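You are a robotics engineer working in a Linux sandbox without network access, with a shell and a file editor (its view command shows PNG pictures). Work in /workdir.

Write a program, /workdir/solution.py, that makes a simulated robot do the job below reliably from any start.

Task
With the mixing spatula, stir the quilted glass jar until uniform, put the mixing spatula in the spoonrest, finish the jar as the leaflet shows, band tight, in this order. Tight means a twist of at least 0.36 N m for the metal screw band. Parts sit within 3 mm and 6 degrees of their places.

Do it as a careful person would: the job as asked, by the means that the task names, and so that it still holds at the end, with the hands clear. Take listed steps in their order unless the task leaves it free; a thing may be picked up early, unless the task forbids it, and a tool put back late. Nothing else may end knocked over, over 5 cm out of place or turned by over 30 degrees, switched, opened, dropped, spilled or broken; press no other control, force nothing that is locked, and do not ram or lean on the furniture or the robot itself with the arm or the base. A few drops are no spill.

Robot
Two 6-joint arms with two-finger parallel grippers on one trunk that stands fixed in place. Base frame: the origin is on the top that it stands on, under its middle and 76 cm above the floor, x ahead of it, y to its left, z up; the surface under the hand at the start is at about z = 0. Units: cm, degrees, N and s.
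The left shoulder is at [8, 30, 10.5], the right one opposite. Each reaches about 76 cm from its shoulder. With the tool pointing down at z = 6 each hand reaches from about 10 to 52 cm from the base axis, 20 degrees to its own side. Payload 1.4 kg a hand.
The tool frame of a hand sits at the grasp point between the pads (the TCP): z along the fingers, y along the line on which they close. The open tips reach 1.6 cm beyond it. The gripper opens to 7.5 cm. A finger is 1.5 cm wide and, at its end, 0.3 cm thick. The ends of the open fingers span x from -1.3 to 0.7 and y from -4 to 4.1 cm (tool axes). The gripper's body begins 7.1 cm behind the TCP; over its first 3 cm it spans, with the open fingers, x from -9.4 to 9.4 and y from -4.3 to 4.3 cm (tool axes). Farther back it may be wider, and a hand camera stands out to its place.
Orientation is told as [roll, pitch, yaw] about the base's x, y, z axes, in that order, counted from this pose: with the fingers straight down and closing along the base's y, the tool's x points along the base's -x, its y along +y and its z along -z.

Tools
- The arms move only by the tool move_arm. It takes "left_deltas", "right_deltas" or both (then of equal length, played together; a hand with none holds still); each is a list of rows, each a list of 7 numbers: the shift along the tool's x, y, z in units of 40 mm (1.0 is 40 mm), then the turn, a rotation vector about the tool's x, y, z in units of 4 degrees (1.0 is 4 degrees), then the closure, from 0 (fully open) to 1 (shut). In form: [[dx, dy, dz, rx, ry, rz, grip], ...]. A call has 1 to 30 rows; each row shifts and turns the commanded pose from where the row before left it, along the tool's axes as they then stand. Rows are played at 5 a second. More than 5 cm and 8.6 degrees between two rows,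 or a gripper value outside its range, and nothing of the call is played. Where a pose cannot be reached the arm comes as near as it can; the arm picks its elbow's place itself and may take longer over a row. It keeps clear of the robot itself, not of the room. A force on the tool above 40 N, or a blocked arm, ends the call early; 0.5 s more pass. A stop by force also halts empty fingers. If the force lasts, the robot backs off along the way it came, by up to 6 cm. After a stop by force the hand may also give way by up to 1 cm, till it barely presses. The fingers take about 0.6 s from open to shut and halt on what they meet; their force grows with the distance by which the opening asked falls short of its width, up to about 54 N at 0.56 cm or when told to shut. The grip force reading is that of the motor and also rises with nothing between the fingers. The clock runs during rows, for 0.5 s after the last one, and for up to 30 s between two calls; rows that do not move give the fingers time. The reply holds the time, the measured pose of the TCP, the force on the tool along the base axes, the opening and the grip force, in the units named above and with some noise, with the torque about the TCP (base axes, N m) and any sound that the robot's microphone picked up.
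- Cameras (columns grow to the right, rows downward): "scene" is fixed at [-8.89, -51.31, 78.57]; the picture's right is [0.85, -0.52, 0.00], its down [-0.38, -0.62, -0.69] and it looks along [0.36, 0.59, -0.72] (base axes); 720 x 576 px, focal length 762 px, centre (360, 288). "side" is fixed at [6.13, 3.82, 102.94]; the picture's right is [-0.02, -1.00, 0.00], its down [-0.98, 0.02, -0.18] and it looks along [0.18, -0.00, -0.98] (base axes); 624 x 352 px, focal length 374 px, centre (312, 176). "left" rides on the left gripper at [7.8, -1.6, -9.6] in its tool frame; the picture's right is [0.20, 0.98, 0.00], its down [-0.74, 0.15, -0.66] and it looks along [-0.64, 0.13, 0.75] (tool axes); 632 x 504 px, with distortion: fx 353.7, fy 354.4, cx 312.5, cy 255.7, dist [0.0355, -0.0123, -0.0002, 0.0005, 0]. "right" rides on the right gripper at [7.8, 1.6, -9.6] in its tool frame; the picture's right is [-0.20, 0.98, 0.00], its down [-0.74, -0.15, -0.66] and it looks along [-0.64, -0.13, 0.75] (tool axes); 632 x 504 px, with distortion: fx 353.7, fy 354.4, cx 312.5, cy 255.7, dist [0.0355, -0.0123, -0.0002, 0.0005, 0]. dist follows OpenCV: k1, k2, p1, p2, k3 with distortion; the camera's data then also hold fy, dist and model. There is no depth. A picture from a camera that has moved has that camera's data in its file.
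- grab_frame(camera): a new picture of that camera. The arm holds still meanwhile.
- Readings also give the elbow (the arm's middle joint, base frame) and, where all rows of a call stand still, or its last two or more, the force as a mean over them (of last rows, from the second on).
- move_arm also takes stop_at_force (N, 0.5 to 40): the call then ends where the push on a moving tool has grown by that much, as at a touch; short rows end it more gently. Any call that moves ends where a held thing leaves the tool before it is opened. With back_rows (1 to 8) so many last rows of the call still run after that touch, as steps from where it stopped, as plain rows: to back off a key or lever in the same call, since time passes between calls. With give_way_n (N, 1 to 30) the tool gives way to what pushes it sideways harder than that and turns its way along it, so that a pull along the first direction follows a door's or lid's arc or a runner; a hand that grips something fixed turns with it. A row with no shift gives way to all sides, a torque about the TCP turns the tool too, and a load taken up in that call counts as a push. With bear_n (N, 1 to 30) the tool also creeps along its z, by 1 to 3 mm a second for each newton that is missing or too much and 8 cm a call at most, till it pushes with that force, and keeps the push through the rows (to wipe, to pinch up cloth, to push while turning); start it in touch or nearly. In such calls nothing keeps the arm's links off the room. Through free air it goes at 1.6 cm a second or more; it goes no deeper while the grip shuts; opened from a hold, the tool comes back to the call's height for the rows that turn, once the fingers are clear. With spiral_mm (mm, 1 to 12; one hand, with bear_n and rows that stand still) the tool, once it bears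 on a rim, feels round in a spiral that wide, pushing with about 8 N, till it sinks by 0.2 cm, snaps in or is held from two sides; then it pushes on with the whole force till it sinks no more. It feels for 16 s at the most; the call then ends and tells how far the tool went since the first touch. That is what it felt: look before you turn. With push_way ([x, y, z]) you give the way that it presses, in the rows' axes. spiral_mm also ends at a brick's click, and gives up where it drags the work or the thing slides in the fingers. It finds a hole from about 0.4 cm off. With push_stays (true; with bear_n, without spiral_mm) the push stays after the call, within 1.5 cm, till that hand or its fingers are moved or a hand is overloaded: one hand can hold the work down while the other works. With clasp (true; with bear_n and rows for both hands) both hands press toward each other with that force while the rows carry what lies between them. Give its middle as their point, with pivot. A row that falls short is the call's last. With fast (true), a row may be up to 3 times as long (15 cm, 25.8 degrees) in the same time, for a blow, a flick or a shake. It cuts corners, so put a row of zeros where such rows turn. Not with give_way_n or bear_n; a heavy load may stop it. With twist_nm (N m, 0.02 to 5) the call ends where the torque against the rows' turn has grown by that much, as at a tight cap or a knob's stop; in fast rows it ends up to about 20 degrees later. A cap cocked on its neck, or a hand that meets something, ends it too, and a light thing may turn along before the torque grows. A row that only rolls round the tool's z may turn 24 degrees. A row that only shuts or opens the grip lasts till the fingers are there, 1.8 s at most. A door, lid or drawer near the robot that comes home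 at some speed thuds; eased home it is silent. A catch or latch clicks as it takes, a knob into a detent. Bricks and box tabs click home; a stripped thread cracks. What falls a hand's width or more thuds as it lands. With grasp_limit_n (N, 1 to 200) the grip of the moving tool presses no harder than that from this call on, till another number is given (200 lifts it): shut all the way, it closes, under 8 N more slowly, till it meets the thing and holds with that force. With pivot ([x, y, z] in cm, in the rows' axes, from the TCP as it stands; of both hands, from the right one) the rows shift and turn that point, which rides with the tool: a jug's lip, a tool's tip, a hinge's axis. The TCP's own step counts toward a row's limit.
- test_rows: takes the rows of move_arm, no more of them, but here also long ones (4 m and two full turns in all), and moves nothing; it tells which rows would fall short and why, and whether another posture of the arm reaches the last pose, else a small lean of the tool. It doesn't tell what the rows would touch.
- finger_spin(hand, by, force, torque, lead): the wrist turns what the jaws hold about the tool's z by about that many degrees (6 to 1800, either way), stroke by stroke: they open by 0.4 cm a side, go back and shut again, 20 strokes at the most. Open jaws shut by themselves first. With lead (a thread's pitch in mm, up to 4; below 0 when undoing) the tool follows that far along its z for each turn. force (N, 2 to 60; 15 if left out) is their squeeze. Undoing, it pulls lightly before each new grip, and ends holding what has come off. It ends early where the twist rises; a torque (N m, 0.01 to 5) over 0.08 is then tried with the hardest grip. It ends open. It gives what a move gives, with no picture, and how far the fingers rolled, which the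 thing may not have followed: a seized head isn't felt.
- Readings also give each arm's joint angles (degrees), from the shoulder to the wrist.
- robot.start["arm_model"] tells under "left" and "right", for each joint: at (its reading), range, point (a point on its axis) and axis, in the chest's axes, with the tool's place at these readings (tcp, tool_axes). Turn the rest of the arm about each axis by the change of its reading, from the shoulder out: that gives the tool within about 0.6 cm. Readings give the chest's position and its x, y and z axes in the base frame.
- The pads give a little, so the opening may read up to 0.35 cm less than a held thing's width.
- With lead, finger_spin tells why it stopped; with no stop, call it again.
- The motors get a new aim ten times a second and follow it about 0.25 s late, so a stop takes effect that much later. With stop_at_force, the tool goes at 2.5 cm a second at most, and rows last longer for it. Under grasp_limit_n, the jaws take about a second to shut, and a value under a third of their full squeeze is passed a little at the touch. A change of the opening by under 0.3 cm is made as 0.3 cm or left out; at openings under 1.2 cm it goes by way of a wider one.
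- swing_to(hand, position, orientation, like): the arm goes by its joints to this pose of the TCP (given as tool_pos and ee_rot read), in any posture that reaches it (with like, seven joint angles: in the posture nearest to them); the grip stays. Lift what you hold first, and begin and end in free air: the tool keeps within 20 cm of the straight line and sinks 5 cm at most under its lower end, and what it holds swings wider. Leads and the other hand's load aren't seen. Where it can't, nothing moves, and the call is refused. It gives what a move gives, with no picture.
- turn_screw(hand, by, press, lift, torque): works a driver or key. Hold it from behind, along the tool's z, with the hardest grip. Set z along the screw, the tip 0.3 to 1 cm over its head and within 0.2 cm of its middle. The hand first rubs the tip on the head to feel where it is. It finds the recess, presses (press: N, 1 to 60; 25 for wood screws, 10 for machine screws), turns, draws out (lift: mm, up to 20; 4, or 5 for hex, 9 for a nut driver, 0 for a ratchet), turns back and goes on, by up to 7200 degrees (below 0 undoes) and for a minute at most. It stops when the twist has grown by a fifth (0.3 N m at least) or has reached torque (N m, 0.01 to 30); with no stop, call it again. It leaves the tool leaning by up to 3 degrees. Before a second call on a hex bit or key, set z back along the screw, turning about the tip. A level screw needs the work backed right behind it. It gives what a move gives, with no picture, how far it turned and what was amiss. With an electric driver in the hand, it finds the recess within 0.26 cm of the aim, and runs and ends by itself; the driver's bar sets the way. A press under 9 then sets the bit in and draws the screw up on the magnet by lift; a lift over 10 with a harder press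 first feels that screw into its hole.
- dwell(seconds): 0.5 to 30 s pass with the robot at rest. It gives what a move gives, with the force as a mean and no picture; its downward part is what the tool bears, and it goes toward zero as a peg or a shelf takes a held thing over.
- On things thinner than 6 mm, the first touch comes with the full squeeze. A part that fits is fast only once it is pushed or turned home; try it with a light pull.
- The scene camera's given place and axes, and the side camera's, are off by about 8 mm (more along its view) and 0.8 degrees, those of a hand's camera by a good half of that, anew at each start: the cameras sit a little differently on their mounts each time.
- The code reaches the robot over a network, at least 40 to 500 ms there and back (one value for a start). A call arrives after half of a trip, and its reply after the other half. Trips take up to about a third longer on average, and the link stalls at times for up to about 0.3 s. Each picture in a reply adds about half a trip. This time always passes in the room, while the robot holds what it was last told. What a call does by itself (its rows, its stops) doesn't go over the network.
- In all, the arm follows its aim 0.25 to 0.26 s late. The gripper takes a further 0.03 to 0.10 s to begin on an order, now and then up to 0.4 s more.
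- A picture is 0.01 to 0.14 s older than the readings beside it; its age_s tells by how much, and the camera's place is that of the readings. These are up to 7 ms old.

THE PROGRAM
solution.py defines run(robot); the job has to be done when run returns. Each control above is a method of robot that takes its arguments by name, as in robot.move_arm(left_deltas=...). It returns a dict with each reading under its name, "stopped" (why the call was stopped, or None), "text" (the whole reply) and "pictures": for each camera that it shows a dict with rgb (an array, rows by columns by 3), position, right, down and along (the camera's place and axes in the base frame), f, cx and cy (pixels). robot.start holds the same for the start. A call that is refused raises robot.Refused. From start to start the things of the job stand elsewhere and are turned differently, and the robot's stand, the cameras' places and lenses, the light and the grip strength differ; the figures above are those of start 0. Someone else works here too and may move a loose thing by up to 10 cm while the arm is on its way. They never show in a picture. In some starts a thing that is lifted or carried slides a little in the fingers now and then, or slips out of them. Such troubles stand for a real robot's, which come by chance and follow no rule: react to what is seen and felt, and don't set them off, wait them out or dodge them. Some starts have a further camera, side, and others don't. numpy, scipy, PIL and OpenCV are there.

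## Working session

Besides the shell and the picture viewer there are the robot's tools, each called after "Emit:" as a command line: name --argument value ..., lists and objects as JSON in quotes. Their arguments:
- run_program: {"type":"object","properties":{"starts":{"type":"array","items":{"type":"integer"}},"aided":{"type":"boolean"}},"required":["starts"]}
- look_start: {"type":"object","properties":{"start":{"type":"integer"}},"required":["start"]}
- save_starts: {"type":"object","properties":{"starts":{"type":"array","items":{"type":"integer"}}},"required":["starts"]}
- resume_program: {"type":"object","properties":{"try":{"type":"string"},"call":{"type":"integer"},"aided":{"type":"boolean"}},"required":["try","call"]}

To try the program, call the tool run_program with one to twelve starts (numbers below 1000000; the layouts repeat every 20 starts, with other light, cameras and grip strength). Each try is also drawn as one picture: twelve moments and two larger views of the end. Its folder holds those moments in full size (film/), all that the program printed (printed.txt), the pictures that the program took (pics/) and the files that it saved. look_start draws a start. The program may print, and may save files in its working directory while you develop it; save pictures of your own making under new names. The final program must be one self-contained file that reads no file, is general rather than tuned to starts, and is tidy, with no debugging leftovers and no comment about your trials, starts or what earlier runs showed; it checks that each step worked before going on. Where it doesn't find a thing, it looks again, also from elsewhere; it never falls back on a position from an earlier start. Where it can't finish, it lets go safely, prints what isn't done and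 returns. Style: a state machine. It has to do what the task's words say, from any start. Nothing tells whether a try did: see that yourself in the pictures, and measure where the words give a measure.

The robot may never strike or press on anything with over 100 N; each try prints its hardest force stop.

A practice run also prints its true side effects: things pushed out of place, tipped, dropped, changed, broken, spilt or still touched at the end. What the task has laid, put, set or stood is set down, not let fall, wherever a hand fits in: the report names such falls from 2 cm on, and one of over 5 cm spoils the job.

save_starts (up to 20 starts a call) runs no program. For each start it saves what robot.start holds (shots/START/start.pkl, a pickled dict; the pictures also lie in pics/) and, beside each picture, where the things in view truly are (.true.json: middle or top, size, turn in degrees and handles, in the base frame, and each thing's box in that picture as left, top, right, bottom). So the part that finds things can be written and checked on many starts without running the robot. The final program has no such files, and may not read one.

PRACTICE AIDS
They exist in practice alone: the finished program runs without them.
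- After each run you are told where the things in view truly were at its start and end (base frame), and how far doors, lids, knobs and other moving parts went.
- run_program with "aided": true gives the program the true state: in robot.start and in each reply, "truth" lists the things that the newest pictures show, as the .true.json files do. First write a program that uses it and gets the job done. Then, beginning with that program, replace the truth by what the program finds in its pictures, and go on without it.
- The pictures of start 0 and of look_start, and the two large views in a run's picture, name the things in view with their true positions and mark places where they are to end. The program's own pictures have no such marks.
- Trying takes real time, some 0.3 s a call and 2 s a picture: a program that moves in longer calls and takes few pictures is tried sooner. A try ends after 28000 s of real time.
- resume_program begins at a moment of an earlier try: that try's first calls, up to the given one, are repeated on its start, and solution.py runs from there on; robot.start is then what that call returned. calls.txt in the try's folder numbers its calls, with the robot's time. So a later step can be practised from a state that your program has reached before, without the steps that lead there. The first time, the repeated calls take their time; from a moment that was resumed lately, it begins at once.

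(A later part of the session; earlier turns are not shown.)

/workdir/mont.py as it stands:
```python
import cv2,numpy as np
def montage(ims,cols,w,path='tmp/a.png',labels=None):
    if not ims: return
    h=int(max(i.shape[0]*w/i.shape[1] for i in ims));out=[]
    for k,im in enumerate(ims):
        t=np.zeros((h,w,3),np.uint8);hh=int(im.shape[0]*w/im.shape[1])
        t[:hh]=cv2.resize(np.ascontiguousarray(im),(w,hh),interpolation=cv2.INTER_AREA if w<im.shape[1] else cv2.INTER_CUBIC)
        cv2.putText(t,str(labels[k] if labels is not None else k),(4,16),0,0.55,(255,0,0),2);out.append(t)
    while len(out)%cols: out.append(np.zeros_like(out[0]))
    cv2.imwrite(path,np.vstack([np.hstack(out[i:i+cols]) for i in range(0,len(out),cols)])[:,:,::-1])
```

```bash
cd /workdir && cat src/c_calib.py && cat src/d_vision.py
```

```text
# ---------------------------------------------------------------- calibration

def fingertip_pixels(views, mount):
    """Where the open fingertips show; the rest blurs away in the mean of the views."""
    mean = np.mean([view.grey / np.percentile(view.grey, 75) for view in views], 0)
    local = apply(inverse(mount), FINGERTIPS)
    found = []
    for guess in local[:, :2] / local[:, 2:] * views[0].focal + views[0].centre:
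        left, top = (guess - (75, 65)).astype(int)
        patch = cv2.resize(mean[top:top + 170, left:left + 150], None, fx=4, fy=4,
                           interpolation=cv2.INTER_CUBIC)
        dark = patch < 0.55 * np.percentile(patch, 5) + 0.45 * np.percentile(patch, 70)
        dark = cv2.morphologyEx(dark.astype(np.uint8), cv2.MORPH_OPEN, np.ones((5, 5), np.uint8))
        _, labels, stats, _ = cv2.connectedComponentsWithStats(dark)
        rows, columns = np.nonzero(labels == 1 + stats[1:, cv2.CC_STAT_AREA].argmax())
        end = rows < rows.min() + 12
        found.append((np.array([columns[end].mean(), rows[end].mean()]) - 1.5) / 4 + (left, top))
    return np.array(found)


def matched_rays(views):
    """Features seen in two views: both views' numbers and both rays."""
    sift = cv2.SIFT_create(1800, contrastThreshold=0.015, enable_precise_upscale=True)
    features = []
    for view in views:
        keys, codes = sift.detectAndCompute(view.grey, None)
        if len(keys) < 10:
            features.append(None)
            continue
        features.append((view.local_rays([key.pt for key in keys]),
                         np.sqrt(codes / codes.sum(1, keepdims=True)),
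                         np.array([key.size for key in keys])))
    matches = []
    for a, b in itertools.combinations(range(len(views)), 2):
        if features[a] is None or features[b] is None:
            continue
        (rays_a, codes_a, sizes_a), (rays_b, codes_b, sizes_b) = features[a], features[b]
        likeness = codes_a @ codes_b.T
        i, j = np.arange(len(codes_a)), likeness.argmax(1)
        best, mutual = likeness[i, j], likeness.argmax(0)[j] == i
        likeness[i, j] = -1
        keep = mutual & (1 - best < 0.6 * (1 - likeness.max(1)))
        keep &= np.linalg.norm(rays_a - rays_b[j], axis=1) > 0.02
        blur = np.maximum(1, (sizes_a + sizes_b[j]) / 8)
        matches.append(np.c_[np.full(len(i), a), np.full(len(i), b), rays_a, rays_b[j], blur][keep])
    matches = np.vstack(matches)
    return (matches[:, 0].astype(int), matches[:, 1].astype(int),
            matches[:, 2:5], matches[:, 5:8], matches[:, 8])


def calibrate(arms, views_of):
    """Find each arm's joint offsets and camera mount from its own pictures.

    They are right when the rays to a feature meet from all views, and the
    fingertips show where the camera should see them.
    """
    views = [view for arm in arms for view in views_of[arm]]
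    owners = [k for k, arm in enumerate(arms) for _ in views_of[arm]]
    first, second, rays_a, rays_b, blur = matched_rays(views)
    tips = [views_of[arm][0].local_rays(fingertip_pixels(views_of[arm], arm.stated_mount))
            for arm in arms]
    focal = views[0].focal[0]
    spread = np.r_[np.tile([3, 1, 1, 3, 3, 3, 0.6, 0.6, 0.6, 0.6, 0.6, 0.6], len(arms)),
                   np.tile([0.03, 0.03, 0.03, 0.07, 0.07, 0.07], len(views))]

    def unpack(x):
        per_arm, per_view = x[:12 * len(arms)].reshape(-1, 12), x[12 * len(arms):].reshape(-1, 6)
        mounts = [arm.stated_mount @ pose(v[6:9], turn(v[9:])) for arm, v in zip(arms, per_arm)]
        return per_arm[:, :6], mounts, per_view

    def cameras(x):
        offsets, mounts, jitters = unpack(x)
        return np.array([arms[k].chain.forward(view.joints + offsets[k]) @ mounts[k]
                         @ pose(jitter[:3], turn(jitter[3:]))
                         for k, view, jitter in zip(owners, views, jitters)])

    def misses(x):
        frames = cameras(x)
        a = np.einsum("nij,nj->ni", frames[first, :3, :3], rays_a)
        b = np.einsum("nij,nj->ni", frames[second, :3, :3], rays_b)
        base = unit(frames[second, :3, 3] - frames[first, :3, 3])
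        across_a, across_b = np.cross(base, a), np.cross(base, b)
        scale = np.sqrt((across_a ** 2).sum(1) + (across_b ** 2).sum(1))
        tip_misses = [unit(apply(inverse(mount), FINGERTIPS)) - seen
                      for mount, seen in zip(unpack(x)[1], tips)]
        return focal * np.r_[(across_a * b).sum(1) / scale / blur, np.ravel(tip_misses)]

    x = np.zeros(len(spread))
    for tolerance in (30, 15, 8, 4, 2, 1, 0.7, 0.5):
        miss = misses(x)
        jacobian = np.array([(misses(x + 0.01 * step) - miss) / 0.01 for step in np.diag(spread)]).T
        step = np.zeros(len(x))
        for _ in range(6):
            weight = 1 / (1 + ((miss + jacobian @ step) / tolerance) ** 2) ** 2 / 0.3 ** 2
            weight[len(first):] = 1 / (0.5 ** 2 + (miss + jacobian @ step)[len(first):] ** 2 / 9)
            step = -np.linalg.solve(jacobian.T * weight @ jacobian + np.eye(len(x)),
                                    jacobian.T @ (weight * miss) + x / spread)
        x += step * spread
    agreeing = np.abs(misses(x)[:len(first)]) < 0.7
    offsets, mounts, _ = unpack(x)
    for k, arm in enumerate(arms):
        own = (np.array(owners)[first] == k) & (np.array(owners)[second] == k)
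        arm.offsets, arm.mount, arm.support = offsets[k], mounts[k], (agreeing & own).sum()
    for k, view, camera in zip(owners, views, cameras(x)):
        view.camera, view.tool = camera, camera @ inverse(mounts[k])
    return misses(x)[len(first):]


# ---------------------------------------------------------------- measuring by edges

FINGER = np.array([[0.7, 0, 1.6], [-0.6, 0, 1.5], [-4.5, 0, -4.1], [-9, 0, -6.5], [1.2, 0, -5.7],
                   [0.7, 0.35, 1.6], [0.9, 0.9, -1.0], [1.4, 2.8, -5.7], [1.4, 2.8, -7.2]])


def clear_mask(view):
    """The part of a hand camera's picture that its own hand leaves free."""
    mask = np.zeros(view.grey.shape, np.uint8)
    mask[2:420, 2:-2] = 1
    for side in (-1, 1):
        corners = (FINGER + Y * view.opening / 2) * (1, side, 1)
        hull = cv2.convexHull(view.project(apply(view.tool, corners)).round().astype(np.int32))
        cv2.fillPoly(mask, [hull], 0)
        cv2.polylines(mask, [hull], True, 0, 7)
    return mask


def sample(image, pixels, method=cv2.INTER_LINEAR):
    return cv2.remap(image, pixels.astype(np.float32), None, method)


class Circle:
    """A level circular edge; arc limits it to a range of angles from the viewer's side."""

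    def __init__(self, radius, z, y=0.0, arc=(0, 180)):
        self.radius, self.centre, self.arc = radius, np.array([0, y, z]), arc

    def seen_from(self, eye):
        angles = np.linspace(-180, 180, int(14 + 18 * self.radius), endpoint=False)
        angles = angles[(np.abs(angles) >= self.arc[0]) & (np.abs(angles) <= self.arc[1])]
        angles = np.radians(angles + heading(eye - self.centre))
        outward = np.c_[np.cos(angles), np.sin(angles), 0 * angles]
        return self.centre + self.radius * outward, np.cross(Z, outward)


class Flanks:
    """The two sides of an upright cylinder or cone, from one (radius, z) to another."""

    def __init__(self, low, high, y=0.0):
        self.low, self.high, self.foot = np.array(low), np.array(high), Y * y

    def seen_from(self, eye):
        eye = eye - self.foot
        slope = (self.high - self.low)[0] / (self.high - self.low)[1]
        radii, heights = np.linspace(self.low, self.high, int(3 + 4 * (self.high - self.low)[1])).T
        cosine = (radii + slope * (eye[2] - heights)) / np.hypot(*eye[:2])
        angles = np.arccos(np.clip(cosine, -1, 1))
        angles = np.r_[angles, -angles] + np.radians(heading(eye))
        outward = np.c_[np.cos(angles), np.sin(angles), 0 * angles]
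        points = self.foot + outward * np.tile(radii, 2)[:, None] + np.outer(np.tile(heights, 2), Z)
        return points, unit(Z + slope * outward)


class Outline:
    """A chain of straight edges."""

    def __init__(self, corners):
        points, tangents = [], []
        for a, b in zip(np.array(corners, float), np.array(corners[1:], float)):
            count = int(3 * np.linalg.norm(b - a)) + 2
            points += list(np.linspace(a, b, 2 * count + 1)[1::2])
            tangents += [unit(b - a)] * count
        self.points, self.tangents = np.array(points), np.array(tangents)

    def seen_from(self, eye):
        return self.points, self.tangents


def edge_strips(edges, frame, view, offsets):
    """Edge strength across each visible edge point, and how a change of pose moves the point."""
    eye = apply(inverse(frame), view.camera[:3, 3])
    points, tangents = (np.vstack(part) for part in zip(*(edge.seen_from(eye) for edge in edges)))
    pixels = view.project(apply(frame, points))
    along = unit(view.project(apply(frame, points + 0.01 * tangents)) - pixels)
    across = along[:, ::-1] * (1, -1)
    motions = [np.broadcast_to(axis, points.shape) for axis in (X, Y, Z)]
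    motions += [np.radians(np.cross(axis, points)) for axis in (X, Y, Z)]
    slopes = np.array([((view.project(apply(frame, points + 0.01 * motion)) - pixels) * across).sum(1)
                       for motion in motions]).T / 0.01
    grid = pixels[:, None] + across[:, None] * offsets[:, None]
    image = cv2.GaussianBlur(np.log(view.rgb + np.float32(25)), (0, 0), 0.7)
    colours = np.mean([sample(image, grid + k * along[:, None]) for k in (-1.5, 0, 1.5)], 0)
    change = ndimage.gaussian_filter1d(colours, 1, axis=1, order=1) / (offsets[1] - offsets[0])
    lightness = change.mean(2, keepdims=True)
    strength = np.sqrt(lightness[..., 0] ** 2 + 4 * ((change - lightness) ** 2).sum(2))
    clear = sample(clear_mask(view), grid, cv2.INTER_NEAREST)
    visible = clear[:, len(offsets) // 2] > 0
    return (strength * clear)[visible], slopes[visible]


def fit_edges(edges, guess, views, spread, seed=0):
    """The pose near guess at which a thing's edges lie on those in the pictures.

    spread is the doubt about its shifts and turns in its own axes. Also gives
    the share of its visible edge that was found.
    """
    spread, offsets = np.array(spread, float), np.arange(-40, 40.1, 0.5)
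    random = np.random.default_rng(seed)
    frame, moved, share = guess, np.zeros(6), 0.0
    for width in (1.0, 0.2, 0.0):
        strips = [edge_strips(edges, frame, view, offsets) for view in views]
        strength, slopes = (np.vstack(part) for part in zip(*strips))
        if len(slopes) < 12:
            return guess, 0.0
        slopes = slopes * spread
        before, here, after = strength[:, :-2], strength[:, 1:-1], strength[:, 2:]
        peaks = (here > before) * (here >= after) * here ** 2 / (here ** 2 + 0.025 ** 2)
        places = offsets[1:-1] + 0.25 * (after - before) / np.maximum(2 * here - before - after, 1e-9)
        places = np.where(peaks > 0, places, 1e3)
        step = best_alignment(peaks, slopes, moved, width, random) if width else np.zeros(6)
        rows = np.arange(len(slopes))
        for tolerance in (2, 1.5, 1, 1, 0.8, 0.8):
            votes = peaks * np.exp(-0.5 * ((places - (slopes @ step)[:, None]) / tolerance) ** 2)
            nearest, weight = places[rows, votes.argmax(1)], votes.max(1)
            step = np.linalg.solve(slopes.T * weight @ slopes + 2 * np.eye(6),
                                   slopes.T @ (weight * nearest) - 2 * moved)
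        frame = frame @ pose((step * spread)[:3], turn((step * spread)[3:]))
        moved, share = moved + step, weight.mean()
    return frame, share


def best_alignment(peaks, slopes, moved, width, random):
    """Random search, from coarse to fine, for the step that puts most points on edges."""
    rows = np.unique(np.linspace(0, len(slopes) - 1, 260).astype(int))
    steps = width * random.normal(size=(4000, 6))
    scale = 1 / np.maximum(np.sqrt((slopes ** 2).mean(0)), 1e-6)
    for blur in (2.5, 1.8, 1.3, 1.0, 0.8):
        kernel = -0.5 * (np.arange(-12, 13) / 2 / blur) ** 2
        field = np.exp(ndimage.grey_dilation(np.log(peaks[rows] + 1e-6), structure=kernel[None]))
        columns = (2 * steps @ slopes[rows].T + field.shape[1] / 2).astype(int)
        scores = field[np.arange(len(rows)), columns.clip(0, field.shape[1] - 1)].mean(1)
        scores -= 0.003 * ((steps + moved) ** 2).sum(1)
        best = steps[np.argsort(-scores)[:60]]
        noise = random.normal(size=(1500, 6)) * np.minimum(0.7 * blur * scale, 0.4)
        steps = np.vstack([best, np.repeat(best, 25, 0) + noise])
    return best[0]


# ---------------------------------------------------------------- finding things

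PLAN_SCALE = 5                                       # pixels to the cm
PLAN = np.stack(np.meshgrid(np.arange(-4, 58, 1 / PLAN_SCALE), np.arange(-38, 46, 1 / PLAN_SCALE),
                            [0.0], indexing="ij"), -1)[:, :, 0]


class Plan:
    """All views laid onto one level plane, where only what lies at that height is sharp."""

    def __init__(self, views, z):
        points = PLAN + z * Z
        total = np.zeros(PLAN.shape[:2] + (6,), np.float32)
        for view in views:
            pixels = view.project(points)
            image = cv2.GaussianBlur(np.log(view.rgb + np.float32(25)), (0, 0), 1)
            mask = clear_mask(view)
            colour = sample(image - np.median(image[::4, ::4][mask[::4, ::4] > 0], 0), pixels)
            way = view.camera[:3, 3] - points
            weight = cv2.erode(sample(mask, pixels, cv2.INTER_NEAREST), np.ones((3, 3), np.uint8))
            weight = weight * np.clip(30 * way[..., 2] / (way ** 2).sum(2) - 0.15, 0, 1)
            gx, gy = (cv2.Sobel(colour, cv2.CV_32F, *order) / 8 for order in ((0, 1), (1, 0)))
            power = (gx * gx + gy * gy).mean(2) + 0.05 ** 2
            layers = np.dstack([colour, (gx * gx - gy * gy).mean(2) / power,
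                                (2 * gx * gy).mean(2) / power, np.ones_like(power)])
            total += weight[..., None] * layers
        layers = total / (total[..., 5:] + 0.3)
        red, green, blue, self.straight, self.slanted, _ = layers.transpose(2, 0, 1)
        self.light, self.warm = (red + green + blue) / 3, red - blue
        self.green = green - np.maximum(red, blue)
        self.yellow = np.minimum(red, green) - blue
        self.purple = np.minimum(red, blue) - green + (blue - red) / 4

    def ring(self, radius):
        """How well each point is the centre of a circular edge."""
        x, y = stamp_axes(radius + 1)
        weight = np.exp(-0.5 * ((np.hypot(x, y) - radius) / 0.12) ** 2)
        weight /= weight.sum() * (x * x + y * y + 1e-9)
        return np.maximum(0, stamped(self.straight, weight * (x * x - y * y))
                          + stamped(self.slanted, weight * 2 * x * y))


def stamp_axes(reach, yaw=0.0):
    steps = np.arange(-int(reach * PLAN_SCALE), int(reach * PLAN_SCALE) + 1) / PLAN_SCALE
    x, y = np.meshgrid(steps, steps, indexing="ij")
    c, s, _ = direction(yaw)
    return c * x + s * y, c * y - s * x


def stamped(layer, stamp):
    return cv2.filter2D(np.float32(layer), -1, np.float32(stamp), borderType=cv2.BORDER_CONSTANT)


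def around(layer, inner, outer):
    """Mean of a layer between two distances from each point."""
    distance = np.hypot(*stamp_axes(outer))
    inside = (distance >= inner) & (distance <= outer)
    return stamped(layer, inside / inside.sum())


def patch(layer, yaw, xs, ys):
    """Mean of a layer over a turned rectangle that goes with each point."""
    x, y = stamp_axes(np.hypot(np.abs(xs).max(), np.abs(ys).max()), yaw)
    inside = (x >= xs[0]) & (x <= xs[1]) & (y >= ys[0]) & (y <= ys[1])
    return stamped(layer, inside / inside.sum())


def degree(layer, full):
    return np.clip(layer / full, 0, 1)


class Survey:
    """Views of the table from many sides, in which things can be found."""

    def __init__(self, views):
        self.views, self.plans = views, {}

    def plan(self, z):
        z = round(2 * z) / 2
        if z not in self.plans:
            self.plans[z] = Plan(self.views, z)
        return self.plans[z]

    def views_of(self, point, count=8):
        """The nearest views that show a point."""
        def distance(view):
            clear = sample(clear_mask(view), view.project([[point]]), cv2.INTER_NEAREST).item()
            return np.linalg.norm(view.camera[:3, 3] - point) + 100 * (1 - clear)

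        return sorted(self.views, key=distance)[:count]

    def find(self, thing):
        """The likeliest pose of a thing, or None."""
        guesses = []
        for z, yaw in itertools.product(thing.heights, thing.yaws):
            likeness = thing.looks(self.plan(z + thing.top), yaw) * (PLAN[..., 0] < 51)
            place = PLAN.reshape(-1, 3)[likeness.argmax()] + z * Z
            guesses.append((likeness.max(), level(place, yaw)))
        found, best = None, 0.12
        for likeness, guess in sorted(guesses, key=lambda guess: -guess[0])[:3]:
            views = self.views_of(guess[:3, 3] + thing.top * Z)
            spread = (0.35, 0.35, 0.25, 0, 0, 4 * (len(thing.yaws) > 1))
            frame, share = fit_edges(thing.edges, guess, views, spread)
            if likeness * share > best:
                found, best = frame, likeness * share
        return found
```

```bash
cd /workdir && cat src/e_things.py && cat dev.py && cat dry.py && cat last.sh
```

```text
# ---------------------------------------------------------------- the things

def mirrored(corners, z):
    """Outline of a flat shape that is alike on both sides of its x axis."""
    half = [(x, y, z) for x, y in corners]
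    return Outline(half + [(x, -y, z) for x, y, _ in half[::-1]] + half[:1])


class Thing:
    """A thing's shape, in its own frame, and how it shows on a plan."""

    heights = (0.0,)     # what it may be found standing on
    yaws = (0,)
    top = 0.0            # the height at which it shows best
    seat = 0.0           # the height of its place on the jar
    width = 0.0          # the opening that it is held with


class Jar(Thing):
    name, top = "jar", 10.1
    edges = [Circle(3.25, 10.0, arc=(90, 180)), Circle(3.0, 10.05, arc=(0, 60)),
             Circle(3.0, 0.4, arc=(0, 60)), Flanks((3.0, 0.6), (3.2, 7))]

    @staticmethod
    def looks(plan, yaw):
        return plan.ring(3.15) / 0.35


class Lid(Thing):
    name, heights, seat, width = "lid", (2.2, 0.3, 1.2), 10.3, 6.62
    edges = [Circle(3.35, -0.05, arc=(60, 180)), Circle(2.64, -0.05)]

    @staticmethod
    def looks(plan, yaw):
        dark = around(plan.light, 4.5, 5.5) - around(plan.light, 0, 2)
        return plan.ring(3.3) / 0.5 * degree(dark, 0.5) * degree(around(plan.warm, 0, 3) + 0.3, 0.2)


class Band(Thing):
    name, heights, top, seat, width = "band", (0.0, 0.9), 1.2, 8.9, 7.2
    edges = [Circle(2.87, 1.6, arc=(0, 120)), Circle(3.44, 1.6, arc=(105, 180)),
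             Circle(3.68, 0.1, arc=(0, 70))]

    @staticmethod
    def looks(plan, yaw):
        hollow = around(plan.light, 0, 1.8) - around(plan.light, 2.4, 3.6)
        return (plan.ring(3.3) / 0.5 * degree(hollow, 0.15)
                * degree(0.08 - around(plan.green, 3, 4), 0.05))


class Label(Thing):
    name, heights, seat = "label", (3.9,), 10.3
    edges = [Circle(radius, 0) for radius in (2.4, 2.15, 2.05)]
    front = [Outline([radius * direction(angle) for angle in range(-100, 101, 10)])
             for radius in (2.4, 2.15, 2.05)]

    @staticmethod
    def looks(plan, yaw):
        pale = around(plan.light, 0, 2) - around(plan.light, 2.7, 3.3)
        return plan.ring(2.4) / 0.5 * degree(pale, 0.5)


class Collar(Thing):
    name, heights, top, seat, width = "collar", (0.9, 0.0), 1.5, 9.3, 1.82
    yaws, ear = range(-90, 90, 10), 4.8
    edges = [Circle(3.0, 1.5), Circle(3.9, 1.5, arc=(100, 180)), Circle(4.03, 0.05, arc=(0, 70)),
             Circle(0.57, 1.5, -ear), Circle(0.97, 1.5, -ear),
             Circle(0.57, 1.5, ear), Circle(0.97, 1.5, ear)]

    @staticmethod
    def looks(plan, yaw):
        green = degree(plan.green, 0.15)
        ears = patch(green, yaw, (-1, 1), (4.2, 5.7)) + patch(green, yaw, (-1, 1), (-5.7, -4.2))
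        return around(green, 3, 4) * degree(plan.ring(3.9), 0.4) * (0.5 + ears / 2)


class Scoop(Thing):
    name, heights, top, width = "scoop", (0.9,), 6.0, 1.69
    ear, stem, grip = -Collar.ear, 4.2, 4.8
    edges = [Flanks((0.39, 2.6), (0.39, 3.8)), Flanks((0.88, 4.6), (0.88, 6.9)),
             Circle(0.88, 4.5, arc=(0, 80)), Circle(0.88, 7.2, arc=(100, 180))]

    @staticmethod
    def looks(plan, yaw):
        return (around(plan.warm, 0, 0.9) - around(plan.warm, 1.6, 2.6)) / 0.3


class Vial(Thing):
    name, heights, top, width = "vial", (0.9,), 4.5, 1.31
    ear, stem, grip = Collar.ear, 3.6, 4.1
    edges = [Flanks((0.37, 2.6), (0.37, 3.2)), Flanks((0.68, 3.7), (0.68, 5.3)),
             Circle(0.68, 3.6, arc=(0, 80)), Circle(0.64, 5.4, arc=(100, 180))]

    @staticmethod
    def looks(plan, yaw):
        return (around(plan.purple, 0, 0.7) - around(plan.purple, 1.6, 2.6)) / 0.2


class Spatula(Thing):
    name, heights, yaws, width = "spatula", (0.3,), range(-180, 180, 5), 1.22
    edges = [mirrored([(-8.75, 0.68), (3, 0.45), (4.5, 1.03), (8.3, 1.03), (8.75, 0.6)], 0)]
    tip = 8.75 * X

    @staticmethod
    def looks(plan, yaw):
        def contrast(xs, half):
            beside = [patch(plan.yellow, yaw, xs, (y - 0.4, y + 0.4)) for y in (-1 - half, 1 + half)]
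            return degree(patch(plan.yellow, yaw, xs, (-half, half)) - np.maximum(*beside), 0.25)

        parts = [contrast((-8.5, -3), 0.5), contrast((-3, 3), 0.4), contrast((4.5, 8.5), 1.0)]
        return np.min(parts, 0) + np.mean(parts, 0)


class Spoonrest(Thing):
    name, top, yaws = "spoonrest", 1.0, range(0, 180, 6)
    edges = [mirrored([(-10.5, 1.5), (-9.9, 2.9), (-8.5, 3.5), (8.5, 3.5), (9.9, 2.9), (10.5, 1.5)], 1)]

    @staticmethod
    def looks(plan, yaw):
        return patch(degree(-plan.warm, 0.45), yaw, (-10.5, 10.5), (-3.5, 3.5))


class Board(Thing):
    name, top, yaws = "board", 0.9, range(-48, 49, 4)
    edges = [mirrored([(-5.5, 14), (5.5, 14)], 0.9)]

    @staticmethod
    def looks(plan, yaw):
        wood = degree(plan.yellow, 0.15) + degree(-plan.light - 0.5, 0.3)
        return patch(np.minimum(wood, 1), yaw, (-5.5, 5.5), (-14, 14))


SLEEVE = [Flanks((1.1, 0.2), (1.1, 2.4)), Circle(1.1, 2.5), Circle(0.53, 2.5, arc=(0, 110))]
STEM = [Flanks((0.38, 0.15), (0.38, 3.2)), Circle(0.36, 0.03, arc=(0, 80))]


"""dev harness: loads src/*.py into module 'core'"""
import sys,types,glob,pickle,os,time,traceback
sys.path.insert(0,'/workdir')
core=types.ModuleType('core');sys.modules['core']=core
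for f in sorted(glob.glob('/workdir/src/*.py')): exec(compile(open(f).read(),f,'exec'),core.__dict__)
from core import *
from mont import montage
np.set_printoptions(precision=2,suppress=True,linewidth=220)
_log=None
def log(*a):
    global _log
    if _log is None: _log=open('log.txt','a')
    print(*[round(float(x),2) if isinstance(x,(float,np.floating)) else x for x in a],file=_log,flush=True)
core.log=log
STD=('stopped','text','t','truth','pictures','chest position','chest axes','taken')
class Proxy:
    def __init__(s,robot,n=0): s.r=robot;s.n=n;s.start=robot.start;s.Refused=robot.Refused;s.truth={};s.take(robot.start);s.t=0;s.hook=None
    def take(s,rep):
        for t in rep.get('truth') or []: s.truth[t['name']]=t
    def __getattr__(s,name):
        if name.startswith('__'): raise AttributeError(name)
        def f(**kw):
            s.n+=1
            try: rep=getattr(s.r,name)(**kw)
            except s.Refused as e: log('#',s.n,name,'REFUSED',e);raise
            s.take(rep);s.t=rep.get('t',s.t);s.last=rep
            ex={k:v for k,v in rep.items() if k not in STD and not k.startswith(('left_','right_')) and 'joints allow' not in k}
            if ex or rep['stopped']: log('#',s.n,name,rep['stopped'] or '',ex)
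            if s.hook: s.hook(name,kw,rep)
            return rep
        return f
    def T(s,key):
        if not any(key in k for k in s.truth): return dict(yaw=None)
        t=[v for k,v in s.truth.items() if key in k][0];return t
    def say(s,*keys): return ' | '.join(f"{k} {s.T(k).get('centre')} y{s.T(k)['yaw']} t{s.T(k).get('tilt')}" for k in keys)
def save(name,rig,**extra):
    r=rig.robot;rig.robot=None
    pickle.dump(dict(rig=rig,n=r.n,truth=r.truth,**extra),open(name+'.pkl','wb'));rig.robot=r
    log('saved',name,'call',r.n);print('saved',name,'call',r.n)
def load(path,robot=None):
    d=pickle.load(open(f'/workdir/runs/{path}.pkl','rb'))
    for a in (d['rig'].left,d['rig'].right):
        if not hasattr(a,'aim'): a.aim=None
        if not hasattr(a,'bearing'): a.bearing=0.;a.bearing_point=Z
    if type(robot).__name__=='Fake': robot.adopt(d['rig'])
    if robot is not None:
        p=Proxy(robot,d['n']);p.truth={**d['truth'],**p.truth};d['rig'].robot=p
    return d
def fixed(robot,cam='scene'):
    p=robot.grab_frame(camera=cam)['pictures'][cam];return View(p,stated_camera(p))
SURVEY={'left':[(0,-10,95,75,90,-30),(-5,-30,110,75,90,-90),(25,-25,110,80,115,-95),(40,0,110,80,135,-80),(40,-5,95,80,115,-100),(80,-25,125,75,140,-95),(35,-20,105,82,90,0),(-5,-10,115,75,45,50),(0,-25,120,80,45,80),(5,-20,100,75,65,60),(10,10,85,80,65,90),(25,-15,120,30,70,100),(45,-5,90,80,75,85),(40,-15,95,75,95,95)],
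'right':[(0,-10,95,75,90,-30),(-5,-30,110,75,90,-90),(50,-10,115,55,125,-100),(55,10,75,80,105,-100),(75,-5,105,75,135,-95),(60,-15,105,80,120,-75),(35,-20,105,82,90,0),(40,0,90,80,65,80),(15,15,90,80,40,65),(20,0,110,70,45,90),(-5,-15,115,70,40,85),(10,-20,125,35,40,75),(25,-25,120,65,50,85),(5,-30,110,80,60,70)]}
PARK=(0,-20,105,70,90,0)
def view_pose(arm,point,toward,dist,roll,pixel=(0,-0.3)):
    """tool pose: camera at point - toward*dist, point at normalised pixel"""
    ray=arm.mount[:3,:3]@unit([*pixel,1]);R0=hand_turn(roll,0);a=R0@ray;b=unit(toward)
    R=turn(unit(np.cross(a,b))*np.degrees(np.arccos(a@b)))@R0
    return pose(np.array(point)-b*dist-R@arm.mount[:3,3],R)
"""kinematic dry run of solution.py"""
import os,runpy
from dev import *
class Fake:
    class Refused(Exception): pass
    def __init__(s): s.start=pickle.load(open('/workdir/shots/8/start.pkl','rb'));s.t=0;s.adopt(Rig(s))
    def adopt(s,rig):
        s.c={a.side:a.chain for a in(rig.left,rig.right)};s.q={a.side:a.goal.copy() for a in(rig.left,rig.right)};s.w={a.side:a.opening for a in(rig.left,rig.right)}
        s.aim={a.side:a.chain.forward(a.goal) if a.aim is None else a.aim for a in(rig.left,rig.right)}
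    def rep(s):
        r=dict(stopped=None,t=s.t,text='')
        for k in s.c:
            T=s.c[k].forward(s.q[k]);r.update({k+'_tool_pos':T[:3,3],k+'_ee_rot':Rotation.from_matrix(T[:3,:3]@DOWN).as_euler('xyz',degrees=True),k+'_joint angles':np.insert(s.q[k],2,0),k+'_wrist_force':[0,0,0],k+'_wrist_torque':[0,0,0],k+'_grip_width':s.w[k],k+'_grip_force':0})
        return r
    def move_arm(s,**kw):
        for k in s.c:
            for row in kw.get(k+'_deltas',[]):
                row=np.array(row)
                if np.linalg.norm(row[:3])*4>5 or np.linalg.norm(row[3:6])*4>8.6: raise s.Refused('row too long %s'%row)
                s.aim[k]=s.aim[k]@pose(row[:3]*4,turn(row[3:6]*4));q=s.c[k].solve(s.aim[k],s.q[k]);s.q[k]=np.clip(s.q[k],q-FRICTION,q+FRICTION);s.w[k]=7.5*(1-row[6]);s.t+=.2
        s.t+=.9;return s.rep()
    def swing_to(s,hand,position,orientation,like):
        s.aim[hand]=pose(position,Rotation.from_euler('xyz',orientation,degrees=True).as_matrix()@DOWN);return s.rep()
    def dwell(s,seconds): return s.rep()
    def test_rows(s,**k): return dict(text="ok")
    def grab_frame(s,camera): return dict(stopped=None,pictures={camera:{**s.start['pictures'][camera],'rgb':np.full_like(s.start['pictures'][camera]['rgb'],128)}})
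os.makedirs('/tmp/dry',exist_ok=True);os.chdir('/tmp/dry');open('log.txt','w')
f=Fake();runpy.run_path('/workdir/solution.py')['run'](f);print('dry ok',round(f.t),'s')
cd /workdir; d=$(ls -d runs/* | tail -1); echo $d; cat $d/log.txt; cp $d/m.png tmp/a.png; date +%T
```

```bash
cd /workdir && ls runs | tr '\n' ' ' && ls tmp/*.py
```

```text
002_start8 003_start0 003_start13 003_start8 004_start8 005_start8 006_start0 006_start13 006_start8 007_start8 008_start8 009_start8 010_start8 011_start8 012_start8 013_start8 014_start8 015_start8 016_start8 017_start8 018_start8 019_start8 020_start8 021_start8 022_start8 023_start8 024_start8 025_start8 026_start8 027_start8 028_start8 029_start8 030_start8 031_start8 032_start8 033_start8 034_start8 035_start8 036_start8 037_start8 038_start8 039_start8 040_start8 041_start8 042_start8 043_start8 044_start8 045_start8 tmp/collar1.py
tmp/label1.py
tmp/label2.py
tmp/label3.py
tmp/label4.py
tmp/label5.py
tmp/label6.py
tmp/old_things.py
tmp/pins1.py
tmp/twohand.py
```

```bash
cd /workdir && for f in lab2.py lablab.py tmp/twohand.py tmp/label5.py tmp/label6.py; do echo "=== $f"; cat $f; done
```

```text
=== lab2.py
from meas import *
class Lab:
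    def __init__(s,robot,name,keys):
        s.d=load(name,robot);s.rig=s.d['rig'];s.R=s.rig.robot;s.L=s.rig.left;s.O=s.rig.right;s.ims=[];s.V={};s.keys=keys;s.A=s.L;s.was={}
    def st(s,tag):
        t=[s.R.say(k) for k in s.keys];n=' | '.join(x for x,k in zip(t,s.keys) if s.was.get(k)!=x);s.was=dict(zip(s.keys,t))
        log(tag,'tcp',s.A.pose[:3,3],'w',s.A.opening,'F',s.A.force.round(1),'T',s.A.torque,n)
    def see(s,tag,E,F,sp,a=None,show=True):
        v=(a or s.A).look();s.V[tag]=v;G,q=fit_edges(E,F,[v],sp)
        if show: s.ims.append(overlay(v,E,G,360))
        s.st('%d %s %s t%.1f y%.1f q%.2f'%(len(s.ims)-1,tag,G[:3,3],tilt_of(G),heading(G[:3,0]),q));return G
    def snap(s,tag,a=None):
        v=(a or s.A).look();s.V[tag]=v;s.ims.append(v.rgb[:420,106:526]);s.st('%d %s'%(len(s.ims)-1,tag));return v
    def save(s,name,**k): save(name,s.rig,V=s.V,**k)
    def __enter__(s): return s
    def __exit__(s,*a): montage(s.ims,5,300,'m.png')
=== lablab.py
from lab2 import *
TIP=(0,0,1.55)
def P(F,w,x=-.55,z=.35,pitch=50,roll=0,y=0,yaw=0): return F@pose((x,y,z),turn(yaw*Z)@turn(roll*X)@turn(pitch*Y)@hand_turn(5,90)@turn(90*Z))@pose((0,-w/2,-1.55))
def jaws(L,ws,f,**k):
    rows=[]
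    for w in ws:
        L.closure=1-w/7.5;g=L.joints_for(f(w),L.goal);rows.append(L.row(g,np.clip(L.lead+5*(g-L.goal),-FRICTION,FRICTION)))
    L.send(rows,**k)
def observe(R,point,azimuth=-70,dist=20,lean=70):
    rot=hand_turn(azimuth,-lean);ray=rot@R.mount[:3,:3]@unit([0,-.3,1]);return pose(point-dist*ray-rot@R.mount[:3,3],rot)
=== tmp/twohand.py
import sys; sys.path.insert(0,'/workdir')
from lab2 import *
def run(robot):
    with Lab(robot,'028_start8/third',('quilted','band')) as b:
        L,R=b.L,b.O;hold=b.d['hold'];pt=hold[:3,3]
        L.press(0,pt);band=level(apply(L.pose,pt));L.open();L.shift(3*Z,speed=4)
        def side(c,yaw,back): return pose(c+1.0*Z-back*direction(yaw),hand_turn(yaw,68))@pose((0,0,-.8))
        L.move(shifted(side(band[:3,3],-50,6),3*Z),side(band[:3,3],-50,6),speed=10)
        rot=hand_turn(-60,-48);d=direction(120)
        def body(c,back,up=0): return pose(np.r_[c[:2],5.4+up]-(1.3+back)*d,rot)
        q=R.joints_for(body(band[:3,3],4,5),np.array([31,26,72,79,25,93.]))
        R.shift(8*Z-4*direction(65),speed=10);R.swing(q-[15,0,0,0,0,0],q);R.move(body(band[:3,3],4,1),still=1)
        E=BAND+[Flanks((3.0,-8.4),(3.2,-2))]
        cr=b.see('right',E,band,[.4,.4,.3,0,0,0],R)[:3,3]
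        R.move(body(cr,4),body(cr,0),speed=4);R.shut(54);b.A=R;b.snap('held',R);b.A=L
        L.move(side(band[:3,3],-20,5),still=1)
        cl=b.see('left',E,band,[.4,.4,.3,0,0,0],L)[:3,3]
        b.save('twohand',cl=cl,cr=cr)
        L.move(side(cl,-20,3),side(cl,-20,0),speed=3);L.shut(54);b.snap('gripped',R);b.ims.append(fixed(b.R).rgb[60:480,200:620])
        for yaw in(-40,-55,-62,-69,-76,-83,-90,-97,-104):
            L.move(side(cl,yaw,0),speed=4,still=3);v=R.look();b.st('yaw %d'%yaw);log('   lagL',L.joints-L.goal-L.lead,'lagR',R.joints-R.goal-R.lead,'TR',R.torque,'FR',R.force)
            if yaw in(-62,-83,-104): b.ims.append(v.rgb[:420,106:526])
        b.ims.append(fixed(b.R).rgb[60:480,200:620])
=== tmp/label5.py
import sys; sys.path.insert(0,'/workdir')
from lablab import *
def run(robot):
    with Lab(robot,'032_start8/prelabel',('label','band','board')) as b:
        L,R=b.L,b.O;band=b.d['band'];lab=b.d['lab']
        top=level(band[:3,3]+1.35*Z,-30)
        def obs(t): v=b.snap(t,R);b.ims[-1]=plane(v,top[:3,3],X,Y,(-4.5,4.5),(-4,5),40,0)
        def own(t): v=b.snap(t);b.ims[-1]=v.rgb[80:320,200:440]
        def low(w,x,z): return P(lab,-w,x,z)
        L.move(low(3,-3.2,1),low(3,-3.2,-1.05),low(3,-1.55,-1.05),low(3,-.9,.35),speed=3,still=1);own('under')
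        jaws(L,(2.5,2,1.5,1,.5,0,0,0),lambda w:low(w,-.9,.35),grasp_limit_n=54);own('shut')
        dy=apply(inverse(lab)@L.pose,TIP)[1];log('dy',dy)
        L.move(P(lab,0,-.7,.8,90),P(lab,0,.9,2.5,90),speed=3,still=3);own('peel')
        if L.force[2]<-2: return
        L.move(P(lab,0,z=9,pitch=45),shifted(P(top,0,z=3,pitch=45,yaw=20),[3,12,0]),P(top,0,x=-1.4,y=dy,z=1.9,pitch=45),still=2)
        def meas(tag):
            tip=apply(L.pose,TIP);F=b.see(tag,LABEL_FRONT,pose(tip,top[:3,:3]@turn(8*Y))@pose((1.2,-dy,-.25)),[.25,.08,.08,4,8,0],R)
            log('  tip in label',apply(inverse(F),tip),'rot',turn_vector(inverse(top)@F),'edge-top',apply(inverse(top)@F,2.4*X));return F
        F=meas('lab');e=apply(F,2.4*X)
        T=shifted(L.pose,apply(top,[2.4,0,.6])-e);pt=apply(inverse(L.pose),e)
        L.move(T,speed=2);L.settle(T,pt);F=meas('lab2')
        tip=apply(inverse(top)@L.pose,TIP)
        L.dip(tip[2]-.35,TIP);obs('down');x,y,z=apply(inverse(top)@L.pose,TIP);log('tip',x,y,z)
        b.save('labeldown',band=band,top=top)
        L.move(P(top,0,x+.3,.1,90,y=y),speed=3,still=1);own('p90')
        L.dip(.3,TIP);L.goal=L.joints;L.press(5,TIP);own('press');T=L.target
        for ws in((.4,.8,.8,.8),(1.2,1.6,1.6,1.6),(2,2.5,2.5,2.5),(3,3.5,3.5,3.5)): jaws(L,ws,lambda w:T@pose((0,-w/2,0)));own('open')
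        L.press(0,TIP);L.shift(1.5*Z,speed=2);own('up')
        b.save('labelfree',band=band,top=top)
=== tmp/label6.py
import sys; sys.path.insert(0,'/workdir')
from lablab import *
def run(robot):
    with Lab(robot,'037_start8/pinched',('label','band','board')) as b:
        L,R=b.L,b.O;band=b.d['band'];lab=b.d['lab']
        top=level(band[:3,3]+1.35*Z,-30)
        def obs(t): v=b.snap(t,R);b.ims[-1]=plane(v,top[:3,3],X,Y,(-4.5,4.5),(-4,5),40,0)
        def own(t): v=b.snap(t);b.ims[-1]=v.rgb[80:320,200:440]
        dy=apply(inverse(lab)@L.pose,TIP)[1];log('dy',dy)
        L.move(P(lab,0,-.6,.8,95),P(lab,0,1.4,2.5,95),P(lab,0,1.8,3.6,88),speed=2,still=3);b.rig.call('dwell',seconds=.6);own('peel')
        if L.force[2]<-2: return
        L.move(P(lab,0,1,4.5,80),P(lab,0,z=9,pitch=45))
        R.press(0,TIP);R.move(shifted(R.target,3*Z),shifted(R.target,[0,-4,9]));qobs=b.d['qobs'];R.closure=0.;R.swing(R.goal-[8,10,0,0,0,0],qobs-[0,15,0,0,-10,0],qobs,still=2)
        band=b.see('band',BAND,band,[.3,.3,.1,0,0,0],R);top=level(band[:3,3]+1.35*Z,-30)
        L.move(shifted(P(top,0,z=3,pitch=45,yaw=20),[3,12,0]),P(top,0,x=-1.4,y=dy,z=1.9,pitch=45),still=2)
        def meas(tag):
            tip=apply(L.pose,TIP);F=b.see(tag,LABEL_FRONT,pose(tip,top[:3,:3]@turn(8*Y))@pose((1.2,-dy,-.25)),[.25,.08,.08,4,8,0],R)
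            log('  tip in label',apply(inverse(F),tip),'rot',turn_vector(inverse(top)@F),'edge-top',apply(inverse(top)@F,2.4*X));return F
        F=meas('lab');e=apply(F,2.4*X)
        T=shifted(L.pose,apply(top,[2.4,0,.6])-e);pt=apply(inverse(L.pose),e)
        L.move(T,speed=2);L.settle(T,pt);F=meas('lab2')
        tip=apply(inverse(top)@L.pose,TIP)
        L.dip(tip[2]-.35,TIP);obs('down');x,y,z=apply(inverse(top)@L.pose,TIP);log('tip',x,y,z)
        b.save('labeldown',band=band,top=top)
        L.move(P(top,0,x+.3,.1,90,y=y),speed=3,still=1);own('p90')
        L.dip(.3,TIP);L.goal=L.joints;L.press(5,TIP);own('press');T=L.target
        for ws in((.4,.8,.8,.8),(1.2,1.6,1.6,1.6),(2,2.5,2.5,2.5),(3,3.5,3.5,3.5)): jaws(L,ws,lambda w:T@pose((0,-w/2,0)));own('open')
        L.press(0,TIP);L.shift(1.5*Z,speed=2);own('up')
        b.save('labelfree',band=band,top=top)
```

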